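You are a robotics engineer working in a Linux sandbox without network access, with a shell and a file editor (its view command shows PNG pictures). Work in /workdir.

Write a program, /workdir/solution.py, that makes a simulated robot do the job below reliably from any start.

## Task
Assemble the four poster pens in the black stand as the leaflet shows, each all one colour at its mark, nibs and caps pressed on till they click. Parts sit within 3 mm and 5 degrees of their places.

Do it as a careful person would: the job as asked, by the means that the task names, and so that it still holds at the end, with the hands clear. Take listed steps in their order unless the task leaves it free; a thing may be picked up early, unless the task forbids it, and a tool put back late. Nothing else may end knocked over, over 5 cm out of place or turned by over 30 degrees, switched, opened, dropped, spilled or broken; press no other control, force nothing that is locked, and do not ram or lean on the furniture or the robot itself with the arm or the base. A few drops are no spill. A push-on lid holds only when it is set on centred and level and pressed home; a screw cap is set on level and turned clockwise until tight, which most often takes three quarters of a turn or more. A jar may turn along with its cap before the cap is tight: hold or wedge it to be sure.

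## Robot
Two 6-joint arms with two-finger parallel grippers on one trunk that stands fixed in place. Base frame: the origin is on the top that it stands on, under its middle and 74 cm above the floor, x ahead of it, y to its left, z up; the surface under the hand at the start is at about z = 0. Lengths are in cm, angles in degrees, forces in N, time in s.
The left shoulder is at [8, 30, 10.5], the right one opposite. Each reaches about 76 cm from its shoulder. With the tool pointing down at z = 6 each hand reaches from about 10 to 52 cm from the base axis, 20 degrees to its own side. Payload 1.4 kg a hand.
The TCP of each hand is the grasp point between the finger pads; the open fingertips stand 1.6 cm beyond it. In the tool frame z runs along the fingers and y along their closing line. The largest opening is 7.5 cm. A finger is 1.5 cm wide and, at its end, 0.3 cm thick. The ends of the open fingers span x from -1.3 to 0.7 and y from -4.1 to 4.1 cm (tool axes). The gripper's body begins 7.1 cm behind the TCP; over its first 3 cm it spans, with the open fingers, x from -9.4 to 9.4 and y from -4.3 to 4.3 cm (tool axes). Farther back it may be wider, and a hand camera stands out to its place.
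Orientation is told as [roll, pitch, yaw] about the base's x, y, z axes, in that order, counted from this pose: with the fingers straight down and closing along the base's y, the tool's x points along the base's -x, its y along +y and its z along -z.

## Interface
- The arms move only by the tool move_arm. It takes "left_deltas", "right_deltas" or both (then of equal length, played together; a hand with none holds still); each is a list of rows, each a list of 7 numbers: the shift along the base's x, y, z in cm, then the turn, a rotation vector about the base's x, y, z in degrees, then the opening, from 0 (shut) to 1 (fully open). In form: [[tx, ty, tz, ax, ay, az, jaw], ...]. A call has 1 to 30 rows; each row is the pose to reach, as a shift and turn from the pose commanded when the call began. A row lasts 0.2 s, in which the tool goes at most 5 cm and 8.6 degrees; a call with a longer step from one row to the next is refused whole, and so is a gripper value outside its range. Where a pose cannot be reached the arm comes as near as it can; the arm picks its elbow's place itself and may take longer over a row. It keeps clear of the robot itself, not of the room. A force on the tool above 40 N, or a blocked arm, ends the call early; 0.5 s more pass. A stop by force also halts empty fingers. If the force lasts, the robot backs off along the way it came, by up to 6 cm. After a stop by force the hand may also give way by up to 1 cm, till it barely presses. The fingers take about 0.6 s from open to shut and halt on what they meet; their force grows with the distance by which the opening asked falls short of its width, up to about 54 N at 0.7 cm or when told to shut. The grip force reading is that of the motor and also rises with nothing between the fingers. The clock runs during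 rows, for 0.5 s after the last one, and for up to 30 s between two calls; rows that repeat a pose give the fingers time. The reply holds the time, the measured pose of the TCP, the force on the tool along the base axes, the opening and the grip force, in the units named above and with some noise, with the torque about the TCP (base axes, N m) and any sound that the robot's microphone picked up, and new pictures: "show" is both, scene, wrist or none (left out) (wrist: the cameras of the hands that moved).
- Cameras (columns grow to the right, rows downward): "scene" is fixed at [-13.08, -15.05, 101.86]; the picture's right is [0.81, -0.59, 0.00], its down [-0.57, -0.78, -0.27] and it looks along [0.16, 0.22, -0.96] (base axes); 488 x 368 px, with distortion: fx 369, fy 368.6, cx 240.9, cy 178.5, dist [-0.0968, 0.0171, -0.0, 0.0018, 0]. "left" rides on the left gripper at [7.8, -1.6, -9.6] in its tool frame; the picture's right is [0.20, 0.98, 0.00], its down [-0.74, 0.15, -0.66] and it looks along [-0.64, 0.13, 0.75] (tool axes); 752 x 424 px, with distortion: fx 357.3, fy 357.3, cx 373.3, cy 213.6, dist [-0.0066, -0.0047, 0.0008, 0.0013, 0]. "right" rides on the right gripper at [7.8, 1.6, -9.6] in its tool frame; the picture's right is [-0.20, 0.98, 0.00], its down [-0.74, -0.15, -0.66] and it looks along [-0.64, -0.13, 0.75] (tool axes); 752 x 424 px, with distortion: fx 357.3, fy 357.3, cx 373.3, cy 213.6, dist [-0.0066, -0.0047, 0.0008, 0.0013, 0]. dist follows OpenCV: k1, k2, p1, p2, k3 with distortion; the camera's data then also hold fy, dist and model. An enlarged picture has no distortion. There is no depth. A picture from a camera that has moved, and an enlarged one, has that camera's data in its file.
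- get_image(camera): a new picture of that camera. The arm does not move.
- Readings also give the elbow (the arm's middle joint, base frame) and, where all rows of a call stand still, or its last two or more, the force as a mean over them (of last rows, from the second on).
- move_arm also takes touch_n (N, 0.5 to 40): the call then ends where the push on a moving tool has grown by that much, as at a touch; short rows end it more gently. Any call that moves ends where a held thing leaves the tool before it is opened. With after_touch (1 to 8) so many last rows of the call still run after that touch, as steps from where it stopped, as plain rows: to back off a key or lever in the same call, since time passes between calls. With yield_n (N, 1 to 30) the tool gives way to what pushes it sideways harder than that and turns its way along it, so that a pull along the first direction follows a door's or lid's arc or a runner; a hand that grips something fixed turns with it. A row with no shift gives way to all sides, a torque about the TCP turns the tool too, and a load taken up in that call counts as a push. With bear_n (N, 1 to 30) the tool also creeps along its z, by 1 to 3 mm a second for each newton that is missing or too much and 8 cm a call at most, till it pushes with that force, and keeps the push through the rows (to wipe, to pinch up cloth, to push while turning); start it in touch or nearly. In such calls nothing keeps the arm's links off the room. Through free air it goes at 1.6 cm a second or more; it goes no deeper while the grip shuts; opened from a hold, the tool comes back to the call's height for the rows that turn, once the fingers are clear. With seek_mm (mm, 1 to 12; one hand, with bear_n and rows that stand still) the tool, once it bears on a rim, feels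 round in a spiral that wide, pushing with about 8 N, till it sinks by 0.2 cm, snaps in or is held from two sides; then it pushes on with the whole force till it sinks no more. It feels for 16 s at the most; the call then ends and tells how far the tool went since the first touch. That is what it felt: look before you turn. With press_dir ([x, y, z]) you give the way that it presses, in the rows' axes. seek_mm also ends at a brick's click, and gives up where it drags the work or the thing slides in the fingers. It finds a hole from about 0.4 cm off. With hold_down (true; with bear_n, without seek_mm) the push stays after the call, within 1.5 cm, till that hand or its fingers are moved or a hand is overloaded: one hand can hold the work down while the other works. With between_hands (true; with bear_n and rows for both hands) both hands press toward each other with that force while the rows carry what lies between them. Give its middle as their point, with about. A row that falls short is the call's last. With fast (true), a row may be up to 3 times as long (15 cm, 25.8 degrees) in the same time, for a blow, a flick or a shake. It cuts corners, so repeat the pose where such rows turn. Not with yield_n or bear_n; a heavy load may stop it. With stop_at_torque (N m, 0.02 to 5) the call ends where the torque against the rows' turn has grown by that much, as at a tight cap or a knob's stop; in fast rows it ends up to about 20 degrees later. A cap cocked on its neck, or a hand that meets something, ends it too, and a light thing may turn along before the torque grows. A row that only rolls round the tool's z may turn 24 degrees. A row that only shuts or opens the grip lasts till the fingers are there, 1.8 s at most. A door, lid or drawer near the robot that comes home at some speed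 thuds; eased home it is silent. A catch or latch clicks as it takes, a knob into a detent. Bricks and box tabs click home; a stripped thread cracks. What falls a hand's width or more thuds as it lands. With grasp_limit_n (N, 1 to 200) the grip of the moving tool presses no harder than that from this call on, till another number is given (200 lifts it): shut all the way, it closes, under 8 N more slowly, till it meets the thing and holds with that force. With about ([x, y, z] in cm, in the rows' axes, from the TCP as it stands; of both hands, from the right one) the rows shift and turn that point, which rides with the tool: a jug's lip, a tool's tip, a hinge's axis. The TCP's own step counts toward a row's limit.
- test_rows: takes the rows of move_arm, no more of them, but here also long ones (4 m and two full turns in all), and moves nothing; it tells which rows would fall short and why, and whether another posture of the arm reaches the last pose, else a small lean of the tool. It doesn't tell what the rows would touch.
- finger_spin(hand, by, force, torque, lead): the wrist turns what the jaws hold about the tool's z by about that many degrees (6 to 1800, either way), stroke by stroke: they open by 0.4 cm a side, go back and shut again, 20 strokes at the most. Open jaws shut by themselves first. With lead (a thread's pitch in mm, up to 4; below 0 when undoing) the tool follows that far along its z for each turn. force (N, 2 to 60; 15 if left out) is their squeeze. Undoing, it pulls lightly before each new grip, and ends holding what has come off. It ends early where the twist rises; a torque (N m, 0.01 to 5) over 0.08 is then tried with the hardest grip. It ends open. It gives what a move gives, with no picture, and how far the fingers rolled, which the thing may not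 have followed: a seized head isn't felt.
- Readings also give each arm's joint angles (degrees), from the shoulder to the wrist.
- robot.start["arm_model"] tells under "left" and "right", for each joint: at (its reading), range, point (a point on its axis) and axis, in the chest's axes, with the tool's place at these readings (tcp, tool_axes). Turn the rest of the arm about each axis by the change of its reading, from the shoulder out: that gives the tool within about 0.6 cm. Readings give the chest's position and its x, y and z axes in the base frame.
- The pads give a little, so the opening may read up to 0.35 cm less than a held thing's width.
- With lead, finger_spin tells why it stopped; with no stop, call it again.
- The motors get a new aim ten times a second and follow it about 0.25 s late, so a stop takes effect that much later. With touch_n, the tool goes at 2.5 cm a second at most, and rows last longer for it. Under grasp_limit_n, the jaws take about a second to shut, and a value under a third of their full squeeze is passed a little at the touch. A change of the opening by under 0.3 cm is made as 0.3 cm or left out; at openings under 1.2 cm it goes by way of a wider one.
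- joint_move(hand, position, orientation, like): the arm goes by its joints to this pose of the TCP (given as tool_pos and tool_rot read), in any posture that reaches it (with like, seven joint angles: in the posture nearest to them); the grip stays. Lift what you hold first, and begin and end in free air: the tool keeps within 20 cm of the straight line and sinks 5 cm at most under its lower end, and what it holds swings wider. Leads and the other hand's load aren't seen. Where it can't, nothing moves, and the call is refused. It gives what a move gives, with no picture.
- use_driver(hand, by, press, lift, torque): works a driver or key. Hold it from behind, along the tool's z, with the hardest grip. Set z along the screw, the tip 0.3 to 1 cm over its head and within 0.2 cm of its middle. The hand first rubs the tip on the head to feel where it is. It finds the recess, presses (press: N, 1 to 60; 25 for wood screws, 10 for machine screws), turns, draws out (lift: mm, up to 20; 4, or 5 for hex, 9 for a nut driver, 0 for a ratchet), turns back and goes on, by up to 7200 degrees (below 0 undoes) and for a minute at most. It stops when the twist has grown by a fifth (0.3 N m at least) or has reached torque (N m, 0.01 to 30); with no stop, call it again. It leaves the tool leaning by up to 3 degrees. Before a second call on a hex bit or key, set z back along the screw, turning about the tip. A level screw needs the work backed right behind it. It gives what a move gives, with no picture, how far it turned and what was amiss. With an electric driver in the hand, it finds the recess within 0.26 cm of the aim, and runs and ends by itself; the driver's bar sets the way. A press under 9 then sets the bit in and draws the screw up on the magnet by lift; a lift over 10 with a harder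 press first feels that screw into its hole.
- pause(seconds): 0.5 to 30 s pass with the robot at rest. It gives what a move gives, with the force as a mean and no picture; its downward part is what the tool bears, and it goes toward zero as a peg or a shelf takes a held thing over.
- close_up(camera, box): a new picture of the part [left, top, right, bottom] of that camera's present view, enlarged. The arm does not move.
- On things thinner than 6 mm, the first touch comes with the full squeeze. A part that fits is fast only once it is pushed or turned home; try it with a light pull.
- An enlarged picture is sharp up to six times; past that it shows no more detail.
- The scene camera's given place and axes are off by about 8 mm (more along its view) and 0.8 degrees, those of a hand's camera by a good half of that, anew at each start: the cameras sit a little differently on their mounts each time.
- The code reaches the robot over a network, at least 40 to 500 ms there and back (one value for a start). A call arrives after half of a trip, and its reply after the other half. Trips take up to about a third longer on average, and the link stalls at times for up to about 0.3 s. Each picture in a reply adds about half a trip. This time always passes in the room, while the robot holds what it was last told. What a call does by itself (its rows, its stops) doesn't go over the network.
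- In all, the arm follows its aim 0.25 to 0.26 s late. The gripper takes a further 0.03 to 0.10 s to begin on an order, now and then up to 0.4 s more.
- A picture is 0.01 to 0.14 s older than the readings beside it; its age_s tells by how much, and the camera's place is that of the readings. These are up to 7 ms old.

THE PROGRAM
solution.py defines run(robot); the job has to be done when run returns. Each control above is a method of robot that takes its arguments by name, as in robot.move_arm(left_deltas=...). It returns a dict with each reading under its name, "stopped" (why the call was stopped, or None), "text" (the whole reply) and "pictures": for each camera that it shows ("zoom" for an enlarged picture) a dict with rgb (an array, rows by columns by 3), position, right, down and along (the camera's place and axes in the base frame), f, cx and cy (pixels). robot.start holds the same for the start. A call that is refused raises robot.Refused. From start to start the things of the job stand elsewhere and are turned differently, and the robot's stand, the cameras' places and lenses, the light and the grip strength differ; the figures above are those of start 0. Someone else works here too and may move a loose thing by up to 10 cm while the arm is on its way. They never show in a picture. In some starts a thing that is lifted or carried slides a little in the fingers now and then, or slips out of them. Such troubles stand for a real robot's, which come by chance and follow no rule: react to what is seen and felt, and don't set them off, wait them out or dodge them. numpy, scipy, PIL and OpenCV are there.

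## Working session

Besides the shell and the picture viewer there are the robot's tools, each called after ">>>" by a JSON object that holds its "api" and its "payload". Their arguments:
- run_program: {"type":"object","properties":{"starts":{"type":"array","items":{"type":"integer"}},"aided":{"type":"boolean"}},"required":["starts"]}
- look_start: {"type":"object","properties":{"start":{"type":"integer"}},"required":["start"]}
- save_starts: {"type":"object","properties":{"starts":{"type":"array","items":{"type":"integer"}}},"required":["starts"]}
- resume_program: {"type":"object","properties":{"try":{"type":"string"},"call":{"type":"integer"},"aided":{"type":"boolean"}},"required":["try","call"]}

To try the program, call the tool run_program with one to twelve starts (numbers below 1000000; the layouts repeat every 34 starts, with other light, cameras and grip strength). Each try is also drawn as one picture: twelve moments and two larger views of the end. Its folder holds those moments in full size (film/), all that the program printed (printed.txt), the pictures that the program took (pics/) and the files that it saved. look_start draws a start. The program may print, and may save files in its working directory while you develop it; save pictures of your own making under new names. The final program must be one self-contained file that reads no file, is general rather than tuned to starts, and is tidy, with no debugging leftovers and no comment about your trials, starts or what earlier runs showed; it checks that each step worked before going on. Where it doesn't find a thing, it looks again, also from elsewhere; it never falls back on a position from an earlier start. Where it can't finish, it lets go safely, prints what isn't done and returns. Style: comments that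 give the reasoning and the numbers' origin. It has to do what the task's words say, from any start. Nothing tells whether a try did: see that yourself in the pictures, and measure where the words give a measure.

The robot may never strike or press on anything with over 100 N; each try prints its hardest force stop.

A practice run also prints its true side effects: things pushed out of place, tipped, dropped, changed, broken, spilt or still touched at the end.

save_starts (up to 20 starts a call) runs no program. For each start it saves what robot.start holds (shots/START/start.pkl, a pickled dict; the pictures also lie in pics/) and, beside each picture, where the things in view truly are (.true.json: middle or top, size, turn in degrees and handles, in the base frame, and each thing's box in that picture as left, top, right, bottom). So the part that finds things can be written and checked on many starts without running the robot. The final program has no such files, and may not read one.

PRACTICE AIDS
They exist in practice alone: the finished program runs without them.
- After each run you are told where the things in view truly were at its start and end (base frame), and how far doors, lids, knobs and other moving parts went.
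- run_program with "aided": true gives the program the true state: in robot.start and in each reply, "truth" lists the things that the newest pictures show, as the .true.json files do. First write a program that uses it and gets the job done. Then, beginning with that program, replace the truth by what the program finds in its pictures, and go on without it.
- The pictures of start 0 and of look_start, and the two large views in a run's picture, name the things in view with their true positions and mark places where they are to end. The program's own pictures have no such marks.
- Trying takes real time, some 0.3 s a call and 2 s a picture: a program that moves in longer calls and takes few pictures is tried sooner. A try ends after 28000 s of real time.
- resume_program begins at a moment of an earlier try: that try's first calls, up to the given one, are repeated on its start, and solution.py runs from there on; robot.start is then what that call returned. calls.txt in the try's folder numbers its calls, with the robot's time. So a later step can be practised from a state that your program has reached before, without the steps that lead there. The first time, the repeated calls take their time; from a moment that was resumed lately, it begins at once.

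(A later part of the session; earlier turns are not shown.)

```bash
cd /workdir && cat src/40_arm.py src/45_calib.py
```

```text
# ------------------------------------------------------------------------------------------------
# One arm: its readings, its calibration and its moves
# ------------------------------------------------------------------------------------------------

class Trouble(Exception):
    """A step did not work out; the caller looks again and retries."""


class Arm:
    def __init__(self, robot, side):
        self.robot, self.side = robot, side
        self.lens = Lens(robot.start["pictures"][side])
        self.white = np.ones(3)
        self.mount = self.finger_mount = nominal_mount(side)
        # The calibration, and a correction of it that holds where the hand is now.
        self.errors, self.base, self.local = np.zeros(6), np.eye(4), np.eye(4)
        self.part, self.held = None, None  # what it holds, and that thing's pose in the tool frame
        self.snapped = self.adrift = False
        self.read(robot.start)
        self.command, self.jaw = self.q.copy(), self.opening

    def read(self, reply):
        turned = Rotation.from_euler("xyz", reply[self.side + "_tool_rot"], degrees=True).as_matrix()
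        self.q = backward(self.side, pose(turned, reply[self.side + "_tool_pos"]) @ FINGERS_DOWN)
        self.opening = reply[self.side + "_gripper_width"]
        self.reply = reply
        self.snapped |= any(line.startswith("heard") and ("snap" in line or "click" in line)
                            for line in reply.get("text", "").splitlines())

    def true_links(self, q):
        return [self.local @ self.base @ frame for frame in links(self.side, q + self.errors + sag(q))]

    def true_tool(self, q):
        return self.local @ self.base @ forward(self.side, q + self.errors + sag(q))

    def joints_for(self, tool):
        q = backward(self.side, inverse(self.local @ self.base) @ tool) - self.errors
        return q - sag(q - sag(q))

    @property
    def tool(self):
        return self.true_tool(self.q)

    def play(self, rows, jaw=None, **options):
        """Commands these joint poses, one every 0.2 s."""
        self.jaw = self.jaw if jaw is None else jaw
        for first in range(0, len(rows), 30):
            chunk = np.array(rows[first:first + 30])
            steps = step_between(forward(self.side, self.command), forward(self.side, chunk))
            deltas = np.c_[steps, np.full(len(chunk), np.clip(self.jaw / FULL_OPENING, 0, 1))].tolist()
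            reply = self.robot.move_arm(**{self.side + "_deltas": deltas}, **options)
            self.read(reply)
            self.command = chunk[-1]
            note_text(reply, self)
            if reply["stopped"] or "out of reach" in reply["text"]:
                note("STOP", [l for l in reply["text"].split("\n") if "reach" in l], reply["stopped"], chunk[-1])
                self.command, self.adrift = self.q.copy(), True  # where the command stopped is not told
                return False
        return True

    def follow(self, way, speed=2.5):
        rows = []
        for a, b in zip(way, way[1:]):
            q = np.linspace(a, b, 20)
            steps = step_between(forward(self.side, q[:-1]), forward(self.side, q[1:]))
            count = int(19 * max(length(steps[:, :3]).max() / speed, length(steps[:, 3:]).max() / (2.8 * speed))) + 1
            rows += list(np.linspace(a, b, count + 1)[1:])
        if not self.play(rows + rows[-1:]):
            return False
        if self.adrift:  # only this control takes a pose rather than a step
            at = forward(self.side, self.command) @ FINGERS_DOWN
            angles = Rotation.from_matrix(at[:3, :3]).as_euler("xyz", degrees=True)
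            with contextlib.suppress(self.robot.Refused):
                self.read(self.robot.joint_move(hand=self.side, position=at[:3, 3].tolist(), orientation=angles.tolist(),
                                                like=list(self.reply[self.side + "_joint angles"])))
                note("resync", self.q - self.command)
                self.adrift = False
        return True

    def slide(self, goal, speed=0.8, **options):
        """Moves the tool along a straight line. The command keeps its lead over the reading, which is
        what gravity and friction take; so repeating the move makes up for what is left."""
        step = step_between(self.tool, goal)
        count = int(max(length(step[:3]), length(step[3:]) / 4) / speed) + 1
        rows = self.joints_for(stepped(self.tool, step * np.linspace(0, 1, count + 1)[1:, None]))
        if joint_room(rows).min() < -1:
            raise Trouble("the %s arm cannot reach" % self.side)
        if not self.play(rows[[*range(count), -1]] + self.command - self.q, **options):
            raise Trouble("the %s arm was stopped" % self.side)
        note_miss(self.miss(goal))
        return self.miss(goal)

    def miss(self, goal):
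        """How far the held part's foot, or else the fingertips, still have to go."""
        point = [self.held[:3, 3] if self.part else FINGERTIP]
        return (carry(goal, point) - carry(self.tool, point))[0]

    def settle(self, goal, within, tries):
        """Repeats a move till it ends near enough (sideways, in height): the joints stick and slip."""
        for _ in range(tries):
            miss = self.slide(goal)
            if length(miss[:2]) < within[0] and abs(miss[2]) < within[1]:
                return True
        return False

    def set_jaw(self, opening, **options):
        change = abs(opening - self.jaw)
        if 0.03 < change < 0.35:  # the gripper does not make small changes
            self.play([self.command], jaw=opening + 0.7)
        if change > 0.03 or options:
            self.play([self.command], jaw=opening, **options)

    def look(self):
        picture = self.robot.get_image(camera=self.side)["pictures"][self.side]
        white = white_of(picture["rgb"])
        self.white = self.white if white is None else white
        return View(picture, self)

    def zoom(self, px, times):
        half = self.lens.size / 2 / times
        middle = np.clip(px, half, self.lens.size - half)
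        box = [int(v) for v in np.r_[middle - half, middle + half]]
        return View(self.robot.close_up(camera=self.side, box=box)["pictures"]["zoom"], self)

    def frame(self, points, margin):
        """An enlarged picture of these points, with a margin in cm round them."""
        points = carry(inverse(self.tool @ self.mount), points)
        px, spare = self.lens.pixels(points), margin * self.lens.f / points[:, 2:]
        low, high = np.maximum((px - spare).min(0), 0), np.minimum((px + spare).max(0), self.lens.size)
        return self.zoom((low + high) / 2, np.clip((self.lens.size / np.maximum(high - low, 1)).min(), 1.2, 5))

# ------------------------------------------------------------------------------------------------
# Calibration. A joint's reading is off by a nearly constant angle (up to 4 degrees) and an arm's
# foot by up to 1.5 cm; pictures of the stand from different postures give both away.
# ------------------------------------------------------------------------------------------------

def calibrate(arms, marks, sightings):
    """Sets both arms' errors and camera mounts; gives the landmarks' poses and each sighting's misfit.

    marks are the landmarks' rough poses. A sighting is a landmark's number, a view, the landmark's
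    pose in that view's camera frame, and that pose's covariance."""
    numbers, views, seen, covariances = zip(*sightings)
    # Play in the gears is not modelled; it adds about 0.5 mm and 0.15 degrees.
    scales = np.linalg.inv(np.linalg.cholesky(np.array(covariances) + np.diag([0.05] * 3 + [0.15] * 3) ** 2))
    joints, foot, mount = [1, 0.6, 0.6, 3, 3, 3], [1, 0.4, 0.3, 0.4, 0.8, 0.01], [0.06] * 3 + [0.3] * 3
    spread = np.array(2 * (joints + foot + mount) + len(marks) * [9, 9, 30])
    q = np.array([view.q for view in views])

    def marks_at(x):
        moves = x[36:].reshape(-1, 3)
        return np.array(marks) @ shift(moves * [1, 1, 0]) @ turn(2, moves[:, 2])

    def misfits(x):
        cameras = np.zeros((len(views), 4, 4))
        for arm, own in zip(arms, x[:36].reshape(2, 3, 6)):
            middle = shift([6, 30 * SIDES[arm.side], 10.5])
            arm.errors, arm.base = own[0], middle @ twist(own[1]) @ inverse(middle)
            arm.mount = arm.finger_mount @ twist(own[2])
            mine = np.array([view.arm is arm for view in views])
            cameras[mine] = arm.true_tool(q[mine]) @ arm.mount
        return (scales @ untwist(inverse(cameras @ np.array(seen)) @ marks_at(x)[list(numbers)])[..., None])[..., 0]

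    x = np.zeros(len(spread))
    for loss in ("soft_l1", "cauchy"):
        x = least_squares(lambda x: np.r_[misfits(x).ravel(), x / spread], x, x_scale=spread,
                          loss=loss, f_scale=3, max_nfev=40).x
    return marks_at(x), length(misfits(x))


def levelled(at, height=0.0):
    return shift([*at[:2, 3], height]) @ turn(2, np.degrees(np.arctan2(at[1, 0], at[0, 0])))


# ------------------------------------------------------------------------------------------------
# The leaflet (an obstacle, with pens printed on it) and the two wooden racks
# ------------------------------------------------------------------------------------------------

LEAFLET_WIDTH, LEAFLET_SLOPE = 42.0, 30.0


def rays_of(view, px):
    xy = (px - view.centre) / view.f
    for _ in range(2):
        xy = xy + (px - view.pixels(np.c_[xy, np.ones(len(xy))])) / view.f
    return unit(np.c_[xy, np.ones(len(xy))]) @ view.camera[:3, :3].T


def textured_points(views):
    """Points in space of the picture features that two views share."""
    sift, matcher, features, cloud = cv2.SIFT_create(700), cv2.BFMatcher(), [], [np.zeros((0, 3))]
    for view in views:
        keys, codes = sift.detectAndCompute(cv2.cvtColor(view.rgb, cv2.COLOR_RGB2GRAY), None)
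        if len(keys) > 10:
            features.append((view.camera[:3, 3], rays_of(view, np.array([k.pt for k in keys])), codes))
    for (eye, rays, codes), (other_eye, other_rays, other_codes) in itertools.combinations(features, 2):
        pairs = [(m.queryIdx, m.trainIdx) for m, n in matcher.knnMatch(codes, other_codes, 2)
                 if m.distance < 0.75 * n.distance]
        if not pairs:
            continue
        a, b = rays[np.array(pairs)[:, 0]], other_rays[np.array(pairs)[:, 1]]
        normal = np.cross(a, b)
        reach = np.cross(other_eye - eye, [b, a]) * normal / np.maximum((normal**2).sum(1, keepdims=True), 1e-9)
        here, there = eye + a * reach[0].sum(1)[:, None], other_eye + b * reach[1].sum(1)[:, None]
        good = (length(here - there) < 0.4) & (length(normal) > 0.25) & (reach.sum(2) > 14).all(0)
        cloud.append((here + there)[good] / 2)
    return np.vstack(cloud)


def find_leaflet(views, random):
    """The leaflet as a slab: it is the one large printed plane that leans back and faces the robot."""
    cloud = textured_points(views)
    cloud = cloud[(cloud[:, 2] > 1) & (cloud[:, 2] < LEAFLET_SLOPE) & (abs(cloud[:, 0] - 45) < 25)]
    cloud = cloud[np.unique(np.round(cloud), axis=0, return_index=True)[1]]
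    if len(cloud) < 40:
        return None
    a, b, c = cloud[random.integers(len(cloud), size=(3, 1500))]
    normals = unit(np.cross(b - a, c - a))
    near = (abs(((cloud - a[:, None]) * normals[:, None]).sum(-1)) < 0.5) & (abs(normals[:, :1]) > 0.5)
    on = near[near.sum(1).argmax()]
    if on.sum() < 40:
        return None
    for _ in range(3):
        middle = cloud[on].mean(0)
        normal = np.linalg.svd(cloud[on] - middle, full_matrices=False)[2][2]
        on = abs((cloud - middle) @ normal) < 0.5
    face = along(normal * -np.sign(normal[0]), middle)  # its x points down the slope
    low, high = np.percentile(carry(inverse(face), cloud[on])[:, 1], [2, 98])
    foot, unseen = -middle[2] / face[2, 0], max(LEAFLET_WIDTH - (high - low), 2)
    return Box(face @ shift([foot - LEAFLET_SLOPE / 2, (low + high) / 2, -4]),
               (LEAFLET_SLOPE + 1, high - low + 2 * unseen, 8), 0.3)
```

```bash
cd /workdir && cat src/50_parts.py src/55_find.py
```

```text
# ------------------------------------------------------------------------------------------------
# The pens' parts are turned shapes. A part's frame lies at the end that goes down, z along its axis.
# ------------------------------------------------------------------------------------------------

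AIR, TINTED, WHITE, MOUTH = range(4)


class Shape:
    """profile: radius, height and the look of the surface from there on, from the bottom to the top."""

    def __init__(self, name, profile, rods, sunk, lying):
        self.name, self.rods, self.sunk, self.lying = name, rods, sunk, lying
        self.r, self.z, looks = np.array(profile, float).T
        self.looks, self.length, self.radius = looks[:-1].astype(int), self.z[-1], self.r.max()
        self.slopes = unit(np.c_[np.diff(self.r), np.diff(self.z)])
        self.normals = self.slopes[:, ::-1] * [1, -1]
        self.rings = np.array([circle(z * Z, r, 16)[0] for r, z in zip(self.r, self.z)])

    def balls(self, at):
        return np.vstack([ball_chain(*carry(at, [low * Z, high * Z]), radius, int((high - low) / radius) + 2)
                          for radius, low, high in self.rods])

    def hull(self, at):
        return carry(at, self.rings.reshape(-1, 3))

    def cast(self, eye, rays):
        """How far these unit rays go till they hit the shape (inf if they miss), and what they hit."""
        (nr, nz), r0, z0 = self.normals.T, self.r[:-1], self.z[:-1]
        # On a cone, nr * radius = level - nz * z; squared, that is a quadratic in the distance.
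        level, climb = nr * r0 + nz * (z0 - eye[2]), -nz * rays[:, 2:]
        a = nr**2 * (rays[:, :2] ** 2).sum(1, keepdims=True) - climb**2
        b = nr**2 * (rays[:, :2] @ eye[:2])[:, None] - level * climb
        root = b**2 - a * (nr**2 * (eye[:2] @ eye[:2]) - level**2)
        far = (-b + np.array([-1, 1])[:, None, None] * np.sqrt(np.maximum(root, 0))) / np.where(abs(a) < 1e-12, 1e-12, a)
        hits = eye + far[..., None] * rays[:, None]
        dr, dz = length(hits[..., :2]) - r0, hits[..., 2] - z0
        run = dr * self.slopes[:, 0] + dz * self.slopes[:, 1]
        on = (abs(dr * nr + dz * nz) < 1e-4) & (run >= 0) & (run <= np.hypot(np.diff(self.r), np.diff(self.z)))
        far = np.where(on, far, np.inf).min(0)
        return far.min(1), np.where(np.isfinite(far.min(1)), self.looks[far.argmin(1)], AIR)

    def edges(self, eye, blur):
        """Outline and colour borders as seen from eye: points, tangents, outward directions, inner look.

        Edges of strips that look narrower than the angle blur (radians) are left out."""
        heading, away = np.arctan2(eye[1], eye[0]), np.hypot(*eye[:2]) + 1e-9
        pieces = []
        for k, (nr, nz) in enumerate(self.normals):
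            count = int(abs(self.z[k + 1] - self.z[k]) * (9 if self.length < 5 else 5))
            cosine = (nr * self.r[k] + nz * (self.z[k] - eye[2])) / (nr * away) if count else 1
            for side in (-1, 1) if abs(cosine) < 1 else ():
                angle, share = heading + side * np.arccos(cosine), (np.arange(count)[:, None] + 0.5) / count
                radial = np.array([np.cos(angle), np.sin(angle), 0])
                a, b = (self.r[j] * radial + self.z[j] * Z for j in (k, k + 1))
                pieces.append((a + share * (b - a), np.tile(unit(b - a), (count, 1)),
                               np.tile(nr * radial + nz * Z, (count, 1)), np.full(count, self.looks[k])))
        for k in range(1, len(self.looks)):
            points, tangents, radial = circle(self.z[k] * Z, self.r[k], int(8 + 44 * self.r[k]))
            below, above = (nr * radial + nz * Z for nr, nz in self.normals[k - 1:k + 1])
            faces = [((eye - points) * normal).sum(1) > 0 for normal in (below, above)]
            (dr, dz), (next_dr, next_dz) = self.slopes[k - 1:k + 1]
            looks = self.looks[k - 1:k + 1]
            rim = (faces[0] != faces[1]) & (dr * next_dz - dz * next_dr > 0)
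            pieces.append((points[rim], tangents[rim], (below + above)[rim], np.where(faces[0], *looks)[rim]))
            onward, both = (dr + next_dr) * radial + (dz + next_dz) * Z, faces[0] & faces[1]
            for inner, sign in zip(looks, (1, -1)) if looks[0] != looks[1] else ():
                if inner == MOUTH or MOUTH not in looks:
                    pieces.append((points[both], tangents[both], sign * onward[both], np.full(both.sum(), inner)))
        points, tangents, outward, looks = map(np.concatenate, zip(*pieces))
        rays = unit(points - eye)
        across = unit(np.cross(rays, tangents))
        across *= np.sign((across * outward).sum(1, keepdims=True))
        free = self.cast(eye, unit(rays + 3e-4 * across))[0] > length(points - eye) - 0.15
        free &= self.cast(eye, unit(rays - blur * across))[1] == looks
        return points[free], tangents[free], outward[free], looks[free]


# Measured in enlarged pictures. The rods (radius, from, to) stand in for the shape as an obstacle.
BARREL = Shape("barrel", [(0, 0, TINTED), (0.82, 0, TINTED), (0.9, 0.1, TINTED), (0.9, 5.73, WHITE), (0.9, 6.34, TINTED),
                          (0.9, 9.2, TINTED), (0.715, 9.2, MOUTH), (0, 9.2, AIR)], [(0.9, 0, 9.2)], 1.8, (90, 75, 105))
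CORE = Shape("core", [(0, 0, TINTED), (0.51, 0, TINTED), (0.58, 0.12, TINTED), (0.58, 7.78, TINTED), (0.51, 7.9, TINTED),
                      (0, 7.9, AIR)], [(0.58, 0, 7.9)], 1.8, (90, 72))
NIB = Shape("nib", [(0, 0, WHITE), (0.5, 0, WHITE), (0.63, 0.15, WHITE), (0.63, 0.8, WHITE), (0.9, 0.8, TINTED),
                    (0.9, 1.08, WHITE), (0.68, 1.08, WHITE), (0.68, 2.4, WHITE), (0.405, 3.1, WHITE), (0.32, 3.1, TINTED),
                    (0.32, 3.6, TINTED), (0.095, 4.1, TINTED), (0, 4.1, AIR)],
            [(0.67, 0, 2.6), (0.9, 0.8, 1.1), (0.4, 2.6, 4.1)], 0.8, (99, 70, 120))
CAP = Shape("cap", [(0, 0, MOUTH), (0.76, 0, TINTED), (0.975, 0, TINTED), (0.975, 3.75, TINTED), (0.88, 4.0, TINTED),
                    (0, 4.0, AIR)], [(0.98, 0, 4.0)], 0, (90, 60, 120))
SHAPES = (BARREL, CORE, NIB, CAP)


class Part:
    def __init__(self, shape, colour):
        self.shape, self.colour, self.name = shape, colour, COLOURS[colour] + " " + shape.name
        self.pose = None  # not known, or in a hand
        self.fitted, self.clicked, self.last_place = False, False, None
        self.failures, self.tried = 0, []  # tried: the tool's poses in which it was to be gripped

    def solids(self, at=None):
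        at = self.pose if at is None else at
        return [] if at is None else [Rod(*carry(at, [low * Z, high * Z]), radius, self.colour)
                                      for radius, low, high in self.shape.rods]

    def lose(self, near):
        self.pose, self.fitted, self.clicked, self.last_place = None, False, False, near[:3, 3]

    def outline(self, solids=()):
        """For fit_outline; solids are what may hide the part."""

        def outline(view, at):
            points, tangents, outward, looks = self.shape.edges(view.eye_in(at), 4 / view.f[0])
            seen = view.sees(carry(at, points), solids, 0.06)
            looks = looks[seen, None]

            def suits(inner, outer):
                own, beyond = (colour_shares(side, view.white)[..., self.colour] for side in (inner, outer))
                pale = ramp(inner.min(-1) / (inner.max(-1) + 1), 0.45, 0.65) * ramp(inner.max(-1), 45, 75)
                # The glossy sides mirror the table; there, the colour 4 pixels further in has to do.
                change = np.log((inner + 8) / (outer + 8)) @ TINTS[self.colour]
                own = np.maximum(own, np.pad(own, ((0, 0), (8, 0)))[:, :-8] * ramp(change, 0.03, 0.15))
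                return np.select([looks == TINTED, looks == WHITE], [own * (1 - 0.5 * beyond), pale],
                                 beyond * brighter_outside(inner, outer))

            return points[seen], tangents[seen], outward[seen], suits

        return outline

# ------------------------------------------------------------------------------------------------
# Finding the racks: each picture votes for where the table's map shows wood
# ------------------------------------------------------------------------------------------------

MAP_STEP, MAP_CORNER, MAP_SIZE = 0.25, np.array([2.0, -40.0, 1.9]), (160, 520)
RACK_SIZE, RACK_HEIGHTS = np.array([19.0, 9.5]), (1.4, 2.4)
ROW_Y, PEG_RADIUS, PEG_HEIGHT = 2.6, 0.65, 0.8  # the low rack has a row of holes and a row of pegs


def wood_share(rgb, white):
    hsv = hsv_of(rgb, white)
    return ramp(abs(hsv[..., 0] - 28), 22, 14) * ramp(hsv[..., 1], 0.13, 0.24) * ramp(hsv[..., 1], 0.7, 0.58)


class Rack:
    def __init__(self, top):
        self.top, self.height = top, min(RACK_HEIGHTS, key=lambda height: abs(height - top[2, 3]))
        self.solid = Box(top @ shift(-Z * self.height / 2), (*RACK_SIZE, self.height))
        self.peg_side = 0

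    def under(self, points):
        return (abs(carry(inverse(self.top), points)[..., :2]) < RACK_SIZE / 2).all(-1)

    def outline(self, solids=()):
        def outline(view, at):
            points, tangents, outward = rectangle([0, 0, 0], RACK_SIZE, 30)
            # A side that faces the camera shows its foot as well as its top edge.
            facing = ((view.eye_in(at) - points) * outward).sum(1) > 5
            points = np.vstack([points, points[facing][::2] - self.height * Z])
            tangents, outward = (np.vstack([part, part[facing][::2]]) for part in (tangents, outward))
            seen = view.sees(carry(at, points), solids)
            crease = np.r_[facing, np.zeros(len(points) - len(facing), bool)][seen, None]

            def suits(inner, outer):
                return wood_share(inner, view.white) * (1 - 0.7 * wood_share(outer, view.white) * ~crease)

            return points[seen], tangents[seen], outward[seen], suits

        return outline


def best_views(views, points, solids, count):
    """The views that show these points largest."""
    worth = [view.sees(points, solids).mean() ** 2 * view.f[0] / length(points[0] - view.camera[:3, 3]) for view in views]
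    return [views[k] for k in np.argsort(worth)[::-1][:count] if worth[k] > 0.3 * max(worth)]


def sight_rack(view, rack):
    """The rack's fit in one picture, if that shows most of its outline."""
    fit = fit_outline([view], rack.outline(), rack.top, [0.6, 0.6, 0.4, 1, 1, 1.5], 0.6)
    return fit if fit.found > 0.55 and fit.count > 70 else None


def find_racks(views, screens):
    """Up to two wooden rectangles, each at the height at which its edges agree best."""
    cells = grid(*map(np.arange, MAP_SIZE), [0]) * MAP_STEP + MAP_CORNER
    wood, total = np.zeros((2, len(cells)))
    for view in views:
        px, lines = view.project(cells), view.camera[:3, 3] - cells
        # Near views from above count most; what the parts cover counts for nothing.
        worth = ramp(length(lines), 70, 25) * ramp(unit(lines)[:, 2], 0.3, 0.8) * view.inside(px)
        worth *= sample(open_pixels(view, screens) * (1 - shares_of(view).max(-1)), px)
        wood, total = wood + worth * (sample(wood_share(view.smooth, view.white), px) - 0.5), total + worth
    wood = (wood / (total + 0.1)).reshape(MAP_SIZE)
    places, headings, scores = grid(*[np.arange(-48, 49) * MAP_STEP] * 2, [0]), np.arange(-180, 0, 3), []
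    for heading in headings:
        out = (abs(carry(turn(2, -heading), places)[:, :2]) - RACK_SIZE / 2).max(1).reshape(97, 97)
        inner, border = out < 0, (out > 0.3) & (out < 1.5)
        scores.append(cv2.filter2D(wood, -1, inner / inner.sum() - border / border.sum(), borderType=cv2.BORDER_CONSTANT))
    scores, racks = np.array(scores), []
    while len(racks) < 2 and scores.max() > 0.25:
        k, i, j = np.unravel_index(scores.argmax(), scores.shape)
        scores[:, max(i - 60, 0):i + 60, max(j - 60, 0):j + 60] = 0
        middle = (MAP_CORNER + np.array([i, j, 0]) * MAP_STEP) * [1, 1, 0]
        tries = [Rack(shift(middle + height * Z) @ turn(2, headings[k])) for height in RACK_HEIGHTS]
        near = best_views(views, carry(tries[0].top, grid([-7, 7], [-3, 3], [0])), screens, 6)
        fits = [fit_outline(near, rack.outline(), rack.top, [1, 1, 0.01, 0.01, 0.01, 4], 0.8) for rack in tries]
        rack = Rack(max(fits, key=lambda fit: fit.found).pose)
        note("rack?", rack.top[:3, 3], np.array([f.found for f in fits]))
        if any(sight_rack(view, rack) for view in near):  # a wooden floor or a carton has no such outline
            racks.append(rack)
    return racks


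# ------------------------------------------------------------------------------------------------
# Finding a part in one enlarged picture: its drawing is slid over each patch of its colour in all
# the attitudes in which it may rest, and the best matches are fitted to the edges.
# ------------------------------------------------------------------------------------------------

def open_pixels(view, screens):
    """1 where the picture shows the table or what is on it, 0 where the hand or a screen is in the way."""
    width, height = view.size // 4
    floor = on_plane(view, grid(np.arange(height), np.arange(width))[:, ::-1] * 4 + 1.5, 0.3)
    near = length(floor - view.camera[:3, 3]) < 80
    near[near] = view.sees(floor[near], screens, 0.25)
    return cv2.resize(near.reshape(height, width).astype(np.float32), tuple(view.size))


def paint(canvas, to_canvas, view, shape, at, sunk=0.0):
    """Draws the shape's looks, far sections first; its lowest `sunk` cm are in a hole."""
    px = np.int32(8 * to_canvas(view.project(carry(at, np.maximum(shape.rings, [-9, -9, sunk]).reshape(-1, 3)))))
    px = px.reshape(len(shape.z), -1, 2)
    eye = (view.camera[:3, 3] - at[:3, 3]) @ at[:3, 2]
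    for k in np.argsort(-abs(shape.z[1:] + shape.z[:-1] - 2 * eye)):
        if shape.z[k + 1] > max(shape.z[k], sunk):
            cv2.fillConvexPoly(canvas, cv2.convexHull(px[k:k + 2].reshape(-1, 2)), int(shape.looks[k]), shift=3)
    return canvas


def unexplained(view, screens, parts):
    """The open pixels, less those that the known parts cover."""
    known = np.zeros(view.size[::-1], np.uint8)
    for part in parts:
        if part.pose is not None and view.inside(view.project(carry(part.pose, part.shape.z[:, None] * Z)), -60).any():
            paint(known, lambda px: px, view, part.shape, part.pose)
    rim = 1 + 2 * int(0.2 * view.f[0] / view.camera[2, 3])
    return open_pixels(view, screens) * (cv2.dilate(known, np.ones((rim, rim), np.uint8)) == AIR)


def patches(view, colour, unknown):
    """Middles (pixels) and rough areas (square cm) of the unexplained patches of a colour."""
    scale = view.f[0] / length(on_plane(view, view.size[None] / 2, 2)[0] - view.camera[:3, 3])
    own = (shares_of(view)[..., colour] * unknown > 0.5).astype(np.uint8)
    own = cv2.morphologyEx(own, cv2.MORPH_OPEN, np.ones((1 + int(scale / 14),) * 2, np.uint8))
    count, labels = cv2.connectedComponents(cv2.dilate(own, np.ones((1 + int(0.7 * scale),) * 2, np.uint8)))
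    groups = [np.argwhere((labels == k) & (own > 0))[:, ::-1] for k in range(1, min(count, 40))]
    groups = sorted((group for group in groups if len(group) > max(8, 0.08 * scale**2)), key=len, reverse=True)
    return [(group.mean(0), len(group) / scale**2) for group in groups[:6]]


def guesses(view, part, px, unknown, support):
    """The poses in which the part's drawing suits the colours round this pixel best."""
    shape, step = part.shape, 0.11 if part.shape is NIB else 0.18
    scale = length(on_plane(view, px[None], 2)[0] - view.camera[:3, 3]) / view.f[0] / step
    half, slide = int((shape.length / 2 + 1.4) * 1.3 / step), int(2.6 / step)
    warp = np.c_[scale * np.eye(2), half + slide - scale * px]
    pale = ramp(hsv_of(view.smooth, view.white)[..., 1], 0.3, 0.2) * ramp(view.smooth.max(-1) / np.median(view.smooth), 0.6, 1.1)
    own, pale, known = (cv2.warpAffine(cv2.blur(np.float32(image * unknown), (1 + int(1 / scale),) * 2), warp,
                                       (2 * (half + slide) + 1,) * 2) for image in (shares_of(view)[..., part.colour], pale, 1))
    options = []
    for tilt, heading in [(0, 0), (180, 0)] + list(itertools.product(shape.lying, range(0, 360, 15))):
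        attitude = turn(2, heading) @ turn(1, tilt) @ shift(-Z * shape.length / 2)
        rise = -shape.hull(attitude)[:, 2].min()
        ground = support(on_plane(view, px[None], rise + 0.7))[0] if tilt in (0, 180, shape.lying[0]) else 0
        sunk = min(shape.sunk, ground) if tilt == 0 else 0
        at = shift(on_plane(view, px[None], ground + rise - sunk)[0]) @ attitude
        looks = paint(np.zeros((2 * half + 1,) * 2, np.uint8), lambda p: (p - px) * scale + half, view, shape, at, sunk)
        tinted, white, near = np.float32(looks == TINTED), np.float32(looks == WHITE), cv2.dilate(looks, np.ones((7, 7)))

        def overlap(image, drawing):
            return cv2.matchTemplate(image, np.float32(drawing), cv2.TM_CCORR)

        score = 2 * overlap(own, tinted) / (np.maximum(overlap(known, tinted), 0.7 * tinted.sum()) + overlap(own, near > 0) + 1)
        if shape is NIB:
            score *= 0.4 + 0.6 * overlap(pale, white) / (white.sum() + 1)
        moved = (np.array(np.unravel_index(score.argmax(), score.shape)[::-1]) - slide) / scale
        options.append((score.max() + 0.04 * (tilt in (0, shape.lying[0])),
                        shift(on_plane(view, (px + moved)[None], ground + rise - sunk)[0]) @ attitude))
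    chosen = []
    for score, at in sorted(options, key=lambda option: -option[0]):
        if score > (0.3 if shape is NIB else 0.65) and all(angle_between(at[:3, 2], other[:3, 2]) > 28 for other in chosen):
            chosen.append(at)
    return chosen[:4]


def likeness(view, part, at, solids):
    """How well the part's colour fills its outline at this pose, and no more than that (0 to 1)."""
    shape, eye = part.shape, view.eye_in(at)
    sight = unit(shape.length / 2 * Z - eye)
    across = unit(np.cross(sight, Z))
    lengthwise = np.cross(across, sight)
    half = shape.length / 2 * lengthwise[2] + shape.radius * abs(sight[2]) + 0.7
    probes = grid(np.linspace(-half, half, 56), np.linspace(-1, 1, 22) * (shape.radius + 0.4))
    rays = unit(shape.length / 2 * Z + probes @ [lengthwise, across] - eye)
    far, looks = shape.cast(eye, rays)
    # Rays that miss the part are followed to where they pass its axis.
    passing = eye[2] - rays[:, 2] * (rays[:, :2] @ eye[:2]) / np.maximum(1 - rays[:, 2] ** 2, 1e-6)
    beside = ((np.clip(passing, 0, shape.length)[:, None] * Z - eye) * rays).sum(1)
    points = carry(at, eye + rays * np.where(looks == AIR, beside, far)[:, None])
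    seen = view.sees(points, solids, 0.06) & (looks != MOUTH)
    kin = [solid for solid in solids if solid.colour == part.colour]  # these may show behind it
    seen &= (looks != AIR) | ~in_shadow(carry(at, eye + rays * (beside + 12)[:, None]), view.camera[:3, 3], kin, 0.1)
    own = sample(shares_of(view), view.project(points))[:, part.colour] * seen
    return 2 * own @ (looks == TINTED) / ((seen & (looks == TINTED)).sum() + own.sum() + 3)


def fit_part(views, part, guess, solids, spread=None, reach=0.4, prior=None):
    """Fits a part to pictures; the fit's merit tells how surely it is there, by the last of them."""
    view, lean = views[-1], 1.5 if abs(guess[2, 2]) > 0.99 else 12
    fit = fit_outline(views, part.outline(solids), guess, [*(spread or [0.6] * 3 + [lean] * 2), 0.01], reach, prior)
    shown = len(part.outline(solids)(view, fit.pose)[0]) / (1 + len(part.shape.edges(view.eye_in(fit.pose), 4 / view.f[0])[0]))
    fit.merit = fit.found * likeness(view, part, fit.pose, solids) * ramp(shown, 0.2, 0.5)
    return fit


def right_way_round(view, part, fit, solids):
    """A cap looks much the same from both ends; its chamfer and its mouth decide."""
    if part.shape is not CAP:
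        return fit
    other = fit_part([view], part, fit.pose @ shift(CAP.length * Z) @ turn(1, 180), solids, reach=0.25)
    note("   flip", fit.found, other.found)
    return other if other.found > fit.found + 0.02 else fit


def rested(view, shape, at, support):
    """The pose slid along the line of sight till the part rests; its size tells its distance less well."""
    middle = carry(at, [shape.length / 2 * Z])
    ground, upright = support(middle)[0], at[2, 2] > 0.98
    levels = [ground, max(ground - shape.sunk, 0) if upright else 0]
    gap = min((shape.hull(at)[:, 2].min() - level for level in levels), key=abs)
    sight = middle[0] - view.camera[:3, 3]
    return shift(-sight * gap / min(sight[2], -0.4 * length(sight))) @ at if abs(gap) < 0.7 + 0.4 * upright else at


def find_part(view, part, unknown, solids, support):
    """The best fit of a part anywhere in a picture, or None."""
    fits = []
    for px, area in patches(view, part.colour, unknown):
        if (area < 2.2) if part.shape is NIB else (area > 1.2):
            fits += [fit_part([view], part, guess, solids) for guess in guesses(view, part, px, unknown, support)]
    best = max(fits, key=lambda fit: fit.merit, default=None)
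    return right_way_round(view, part, best, solids) if best and best.merit > 0.4 else best
```

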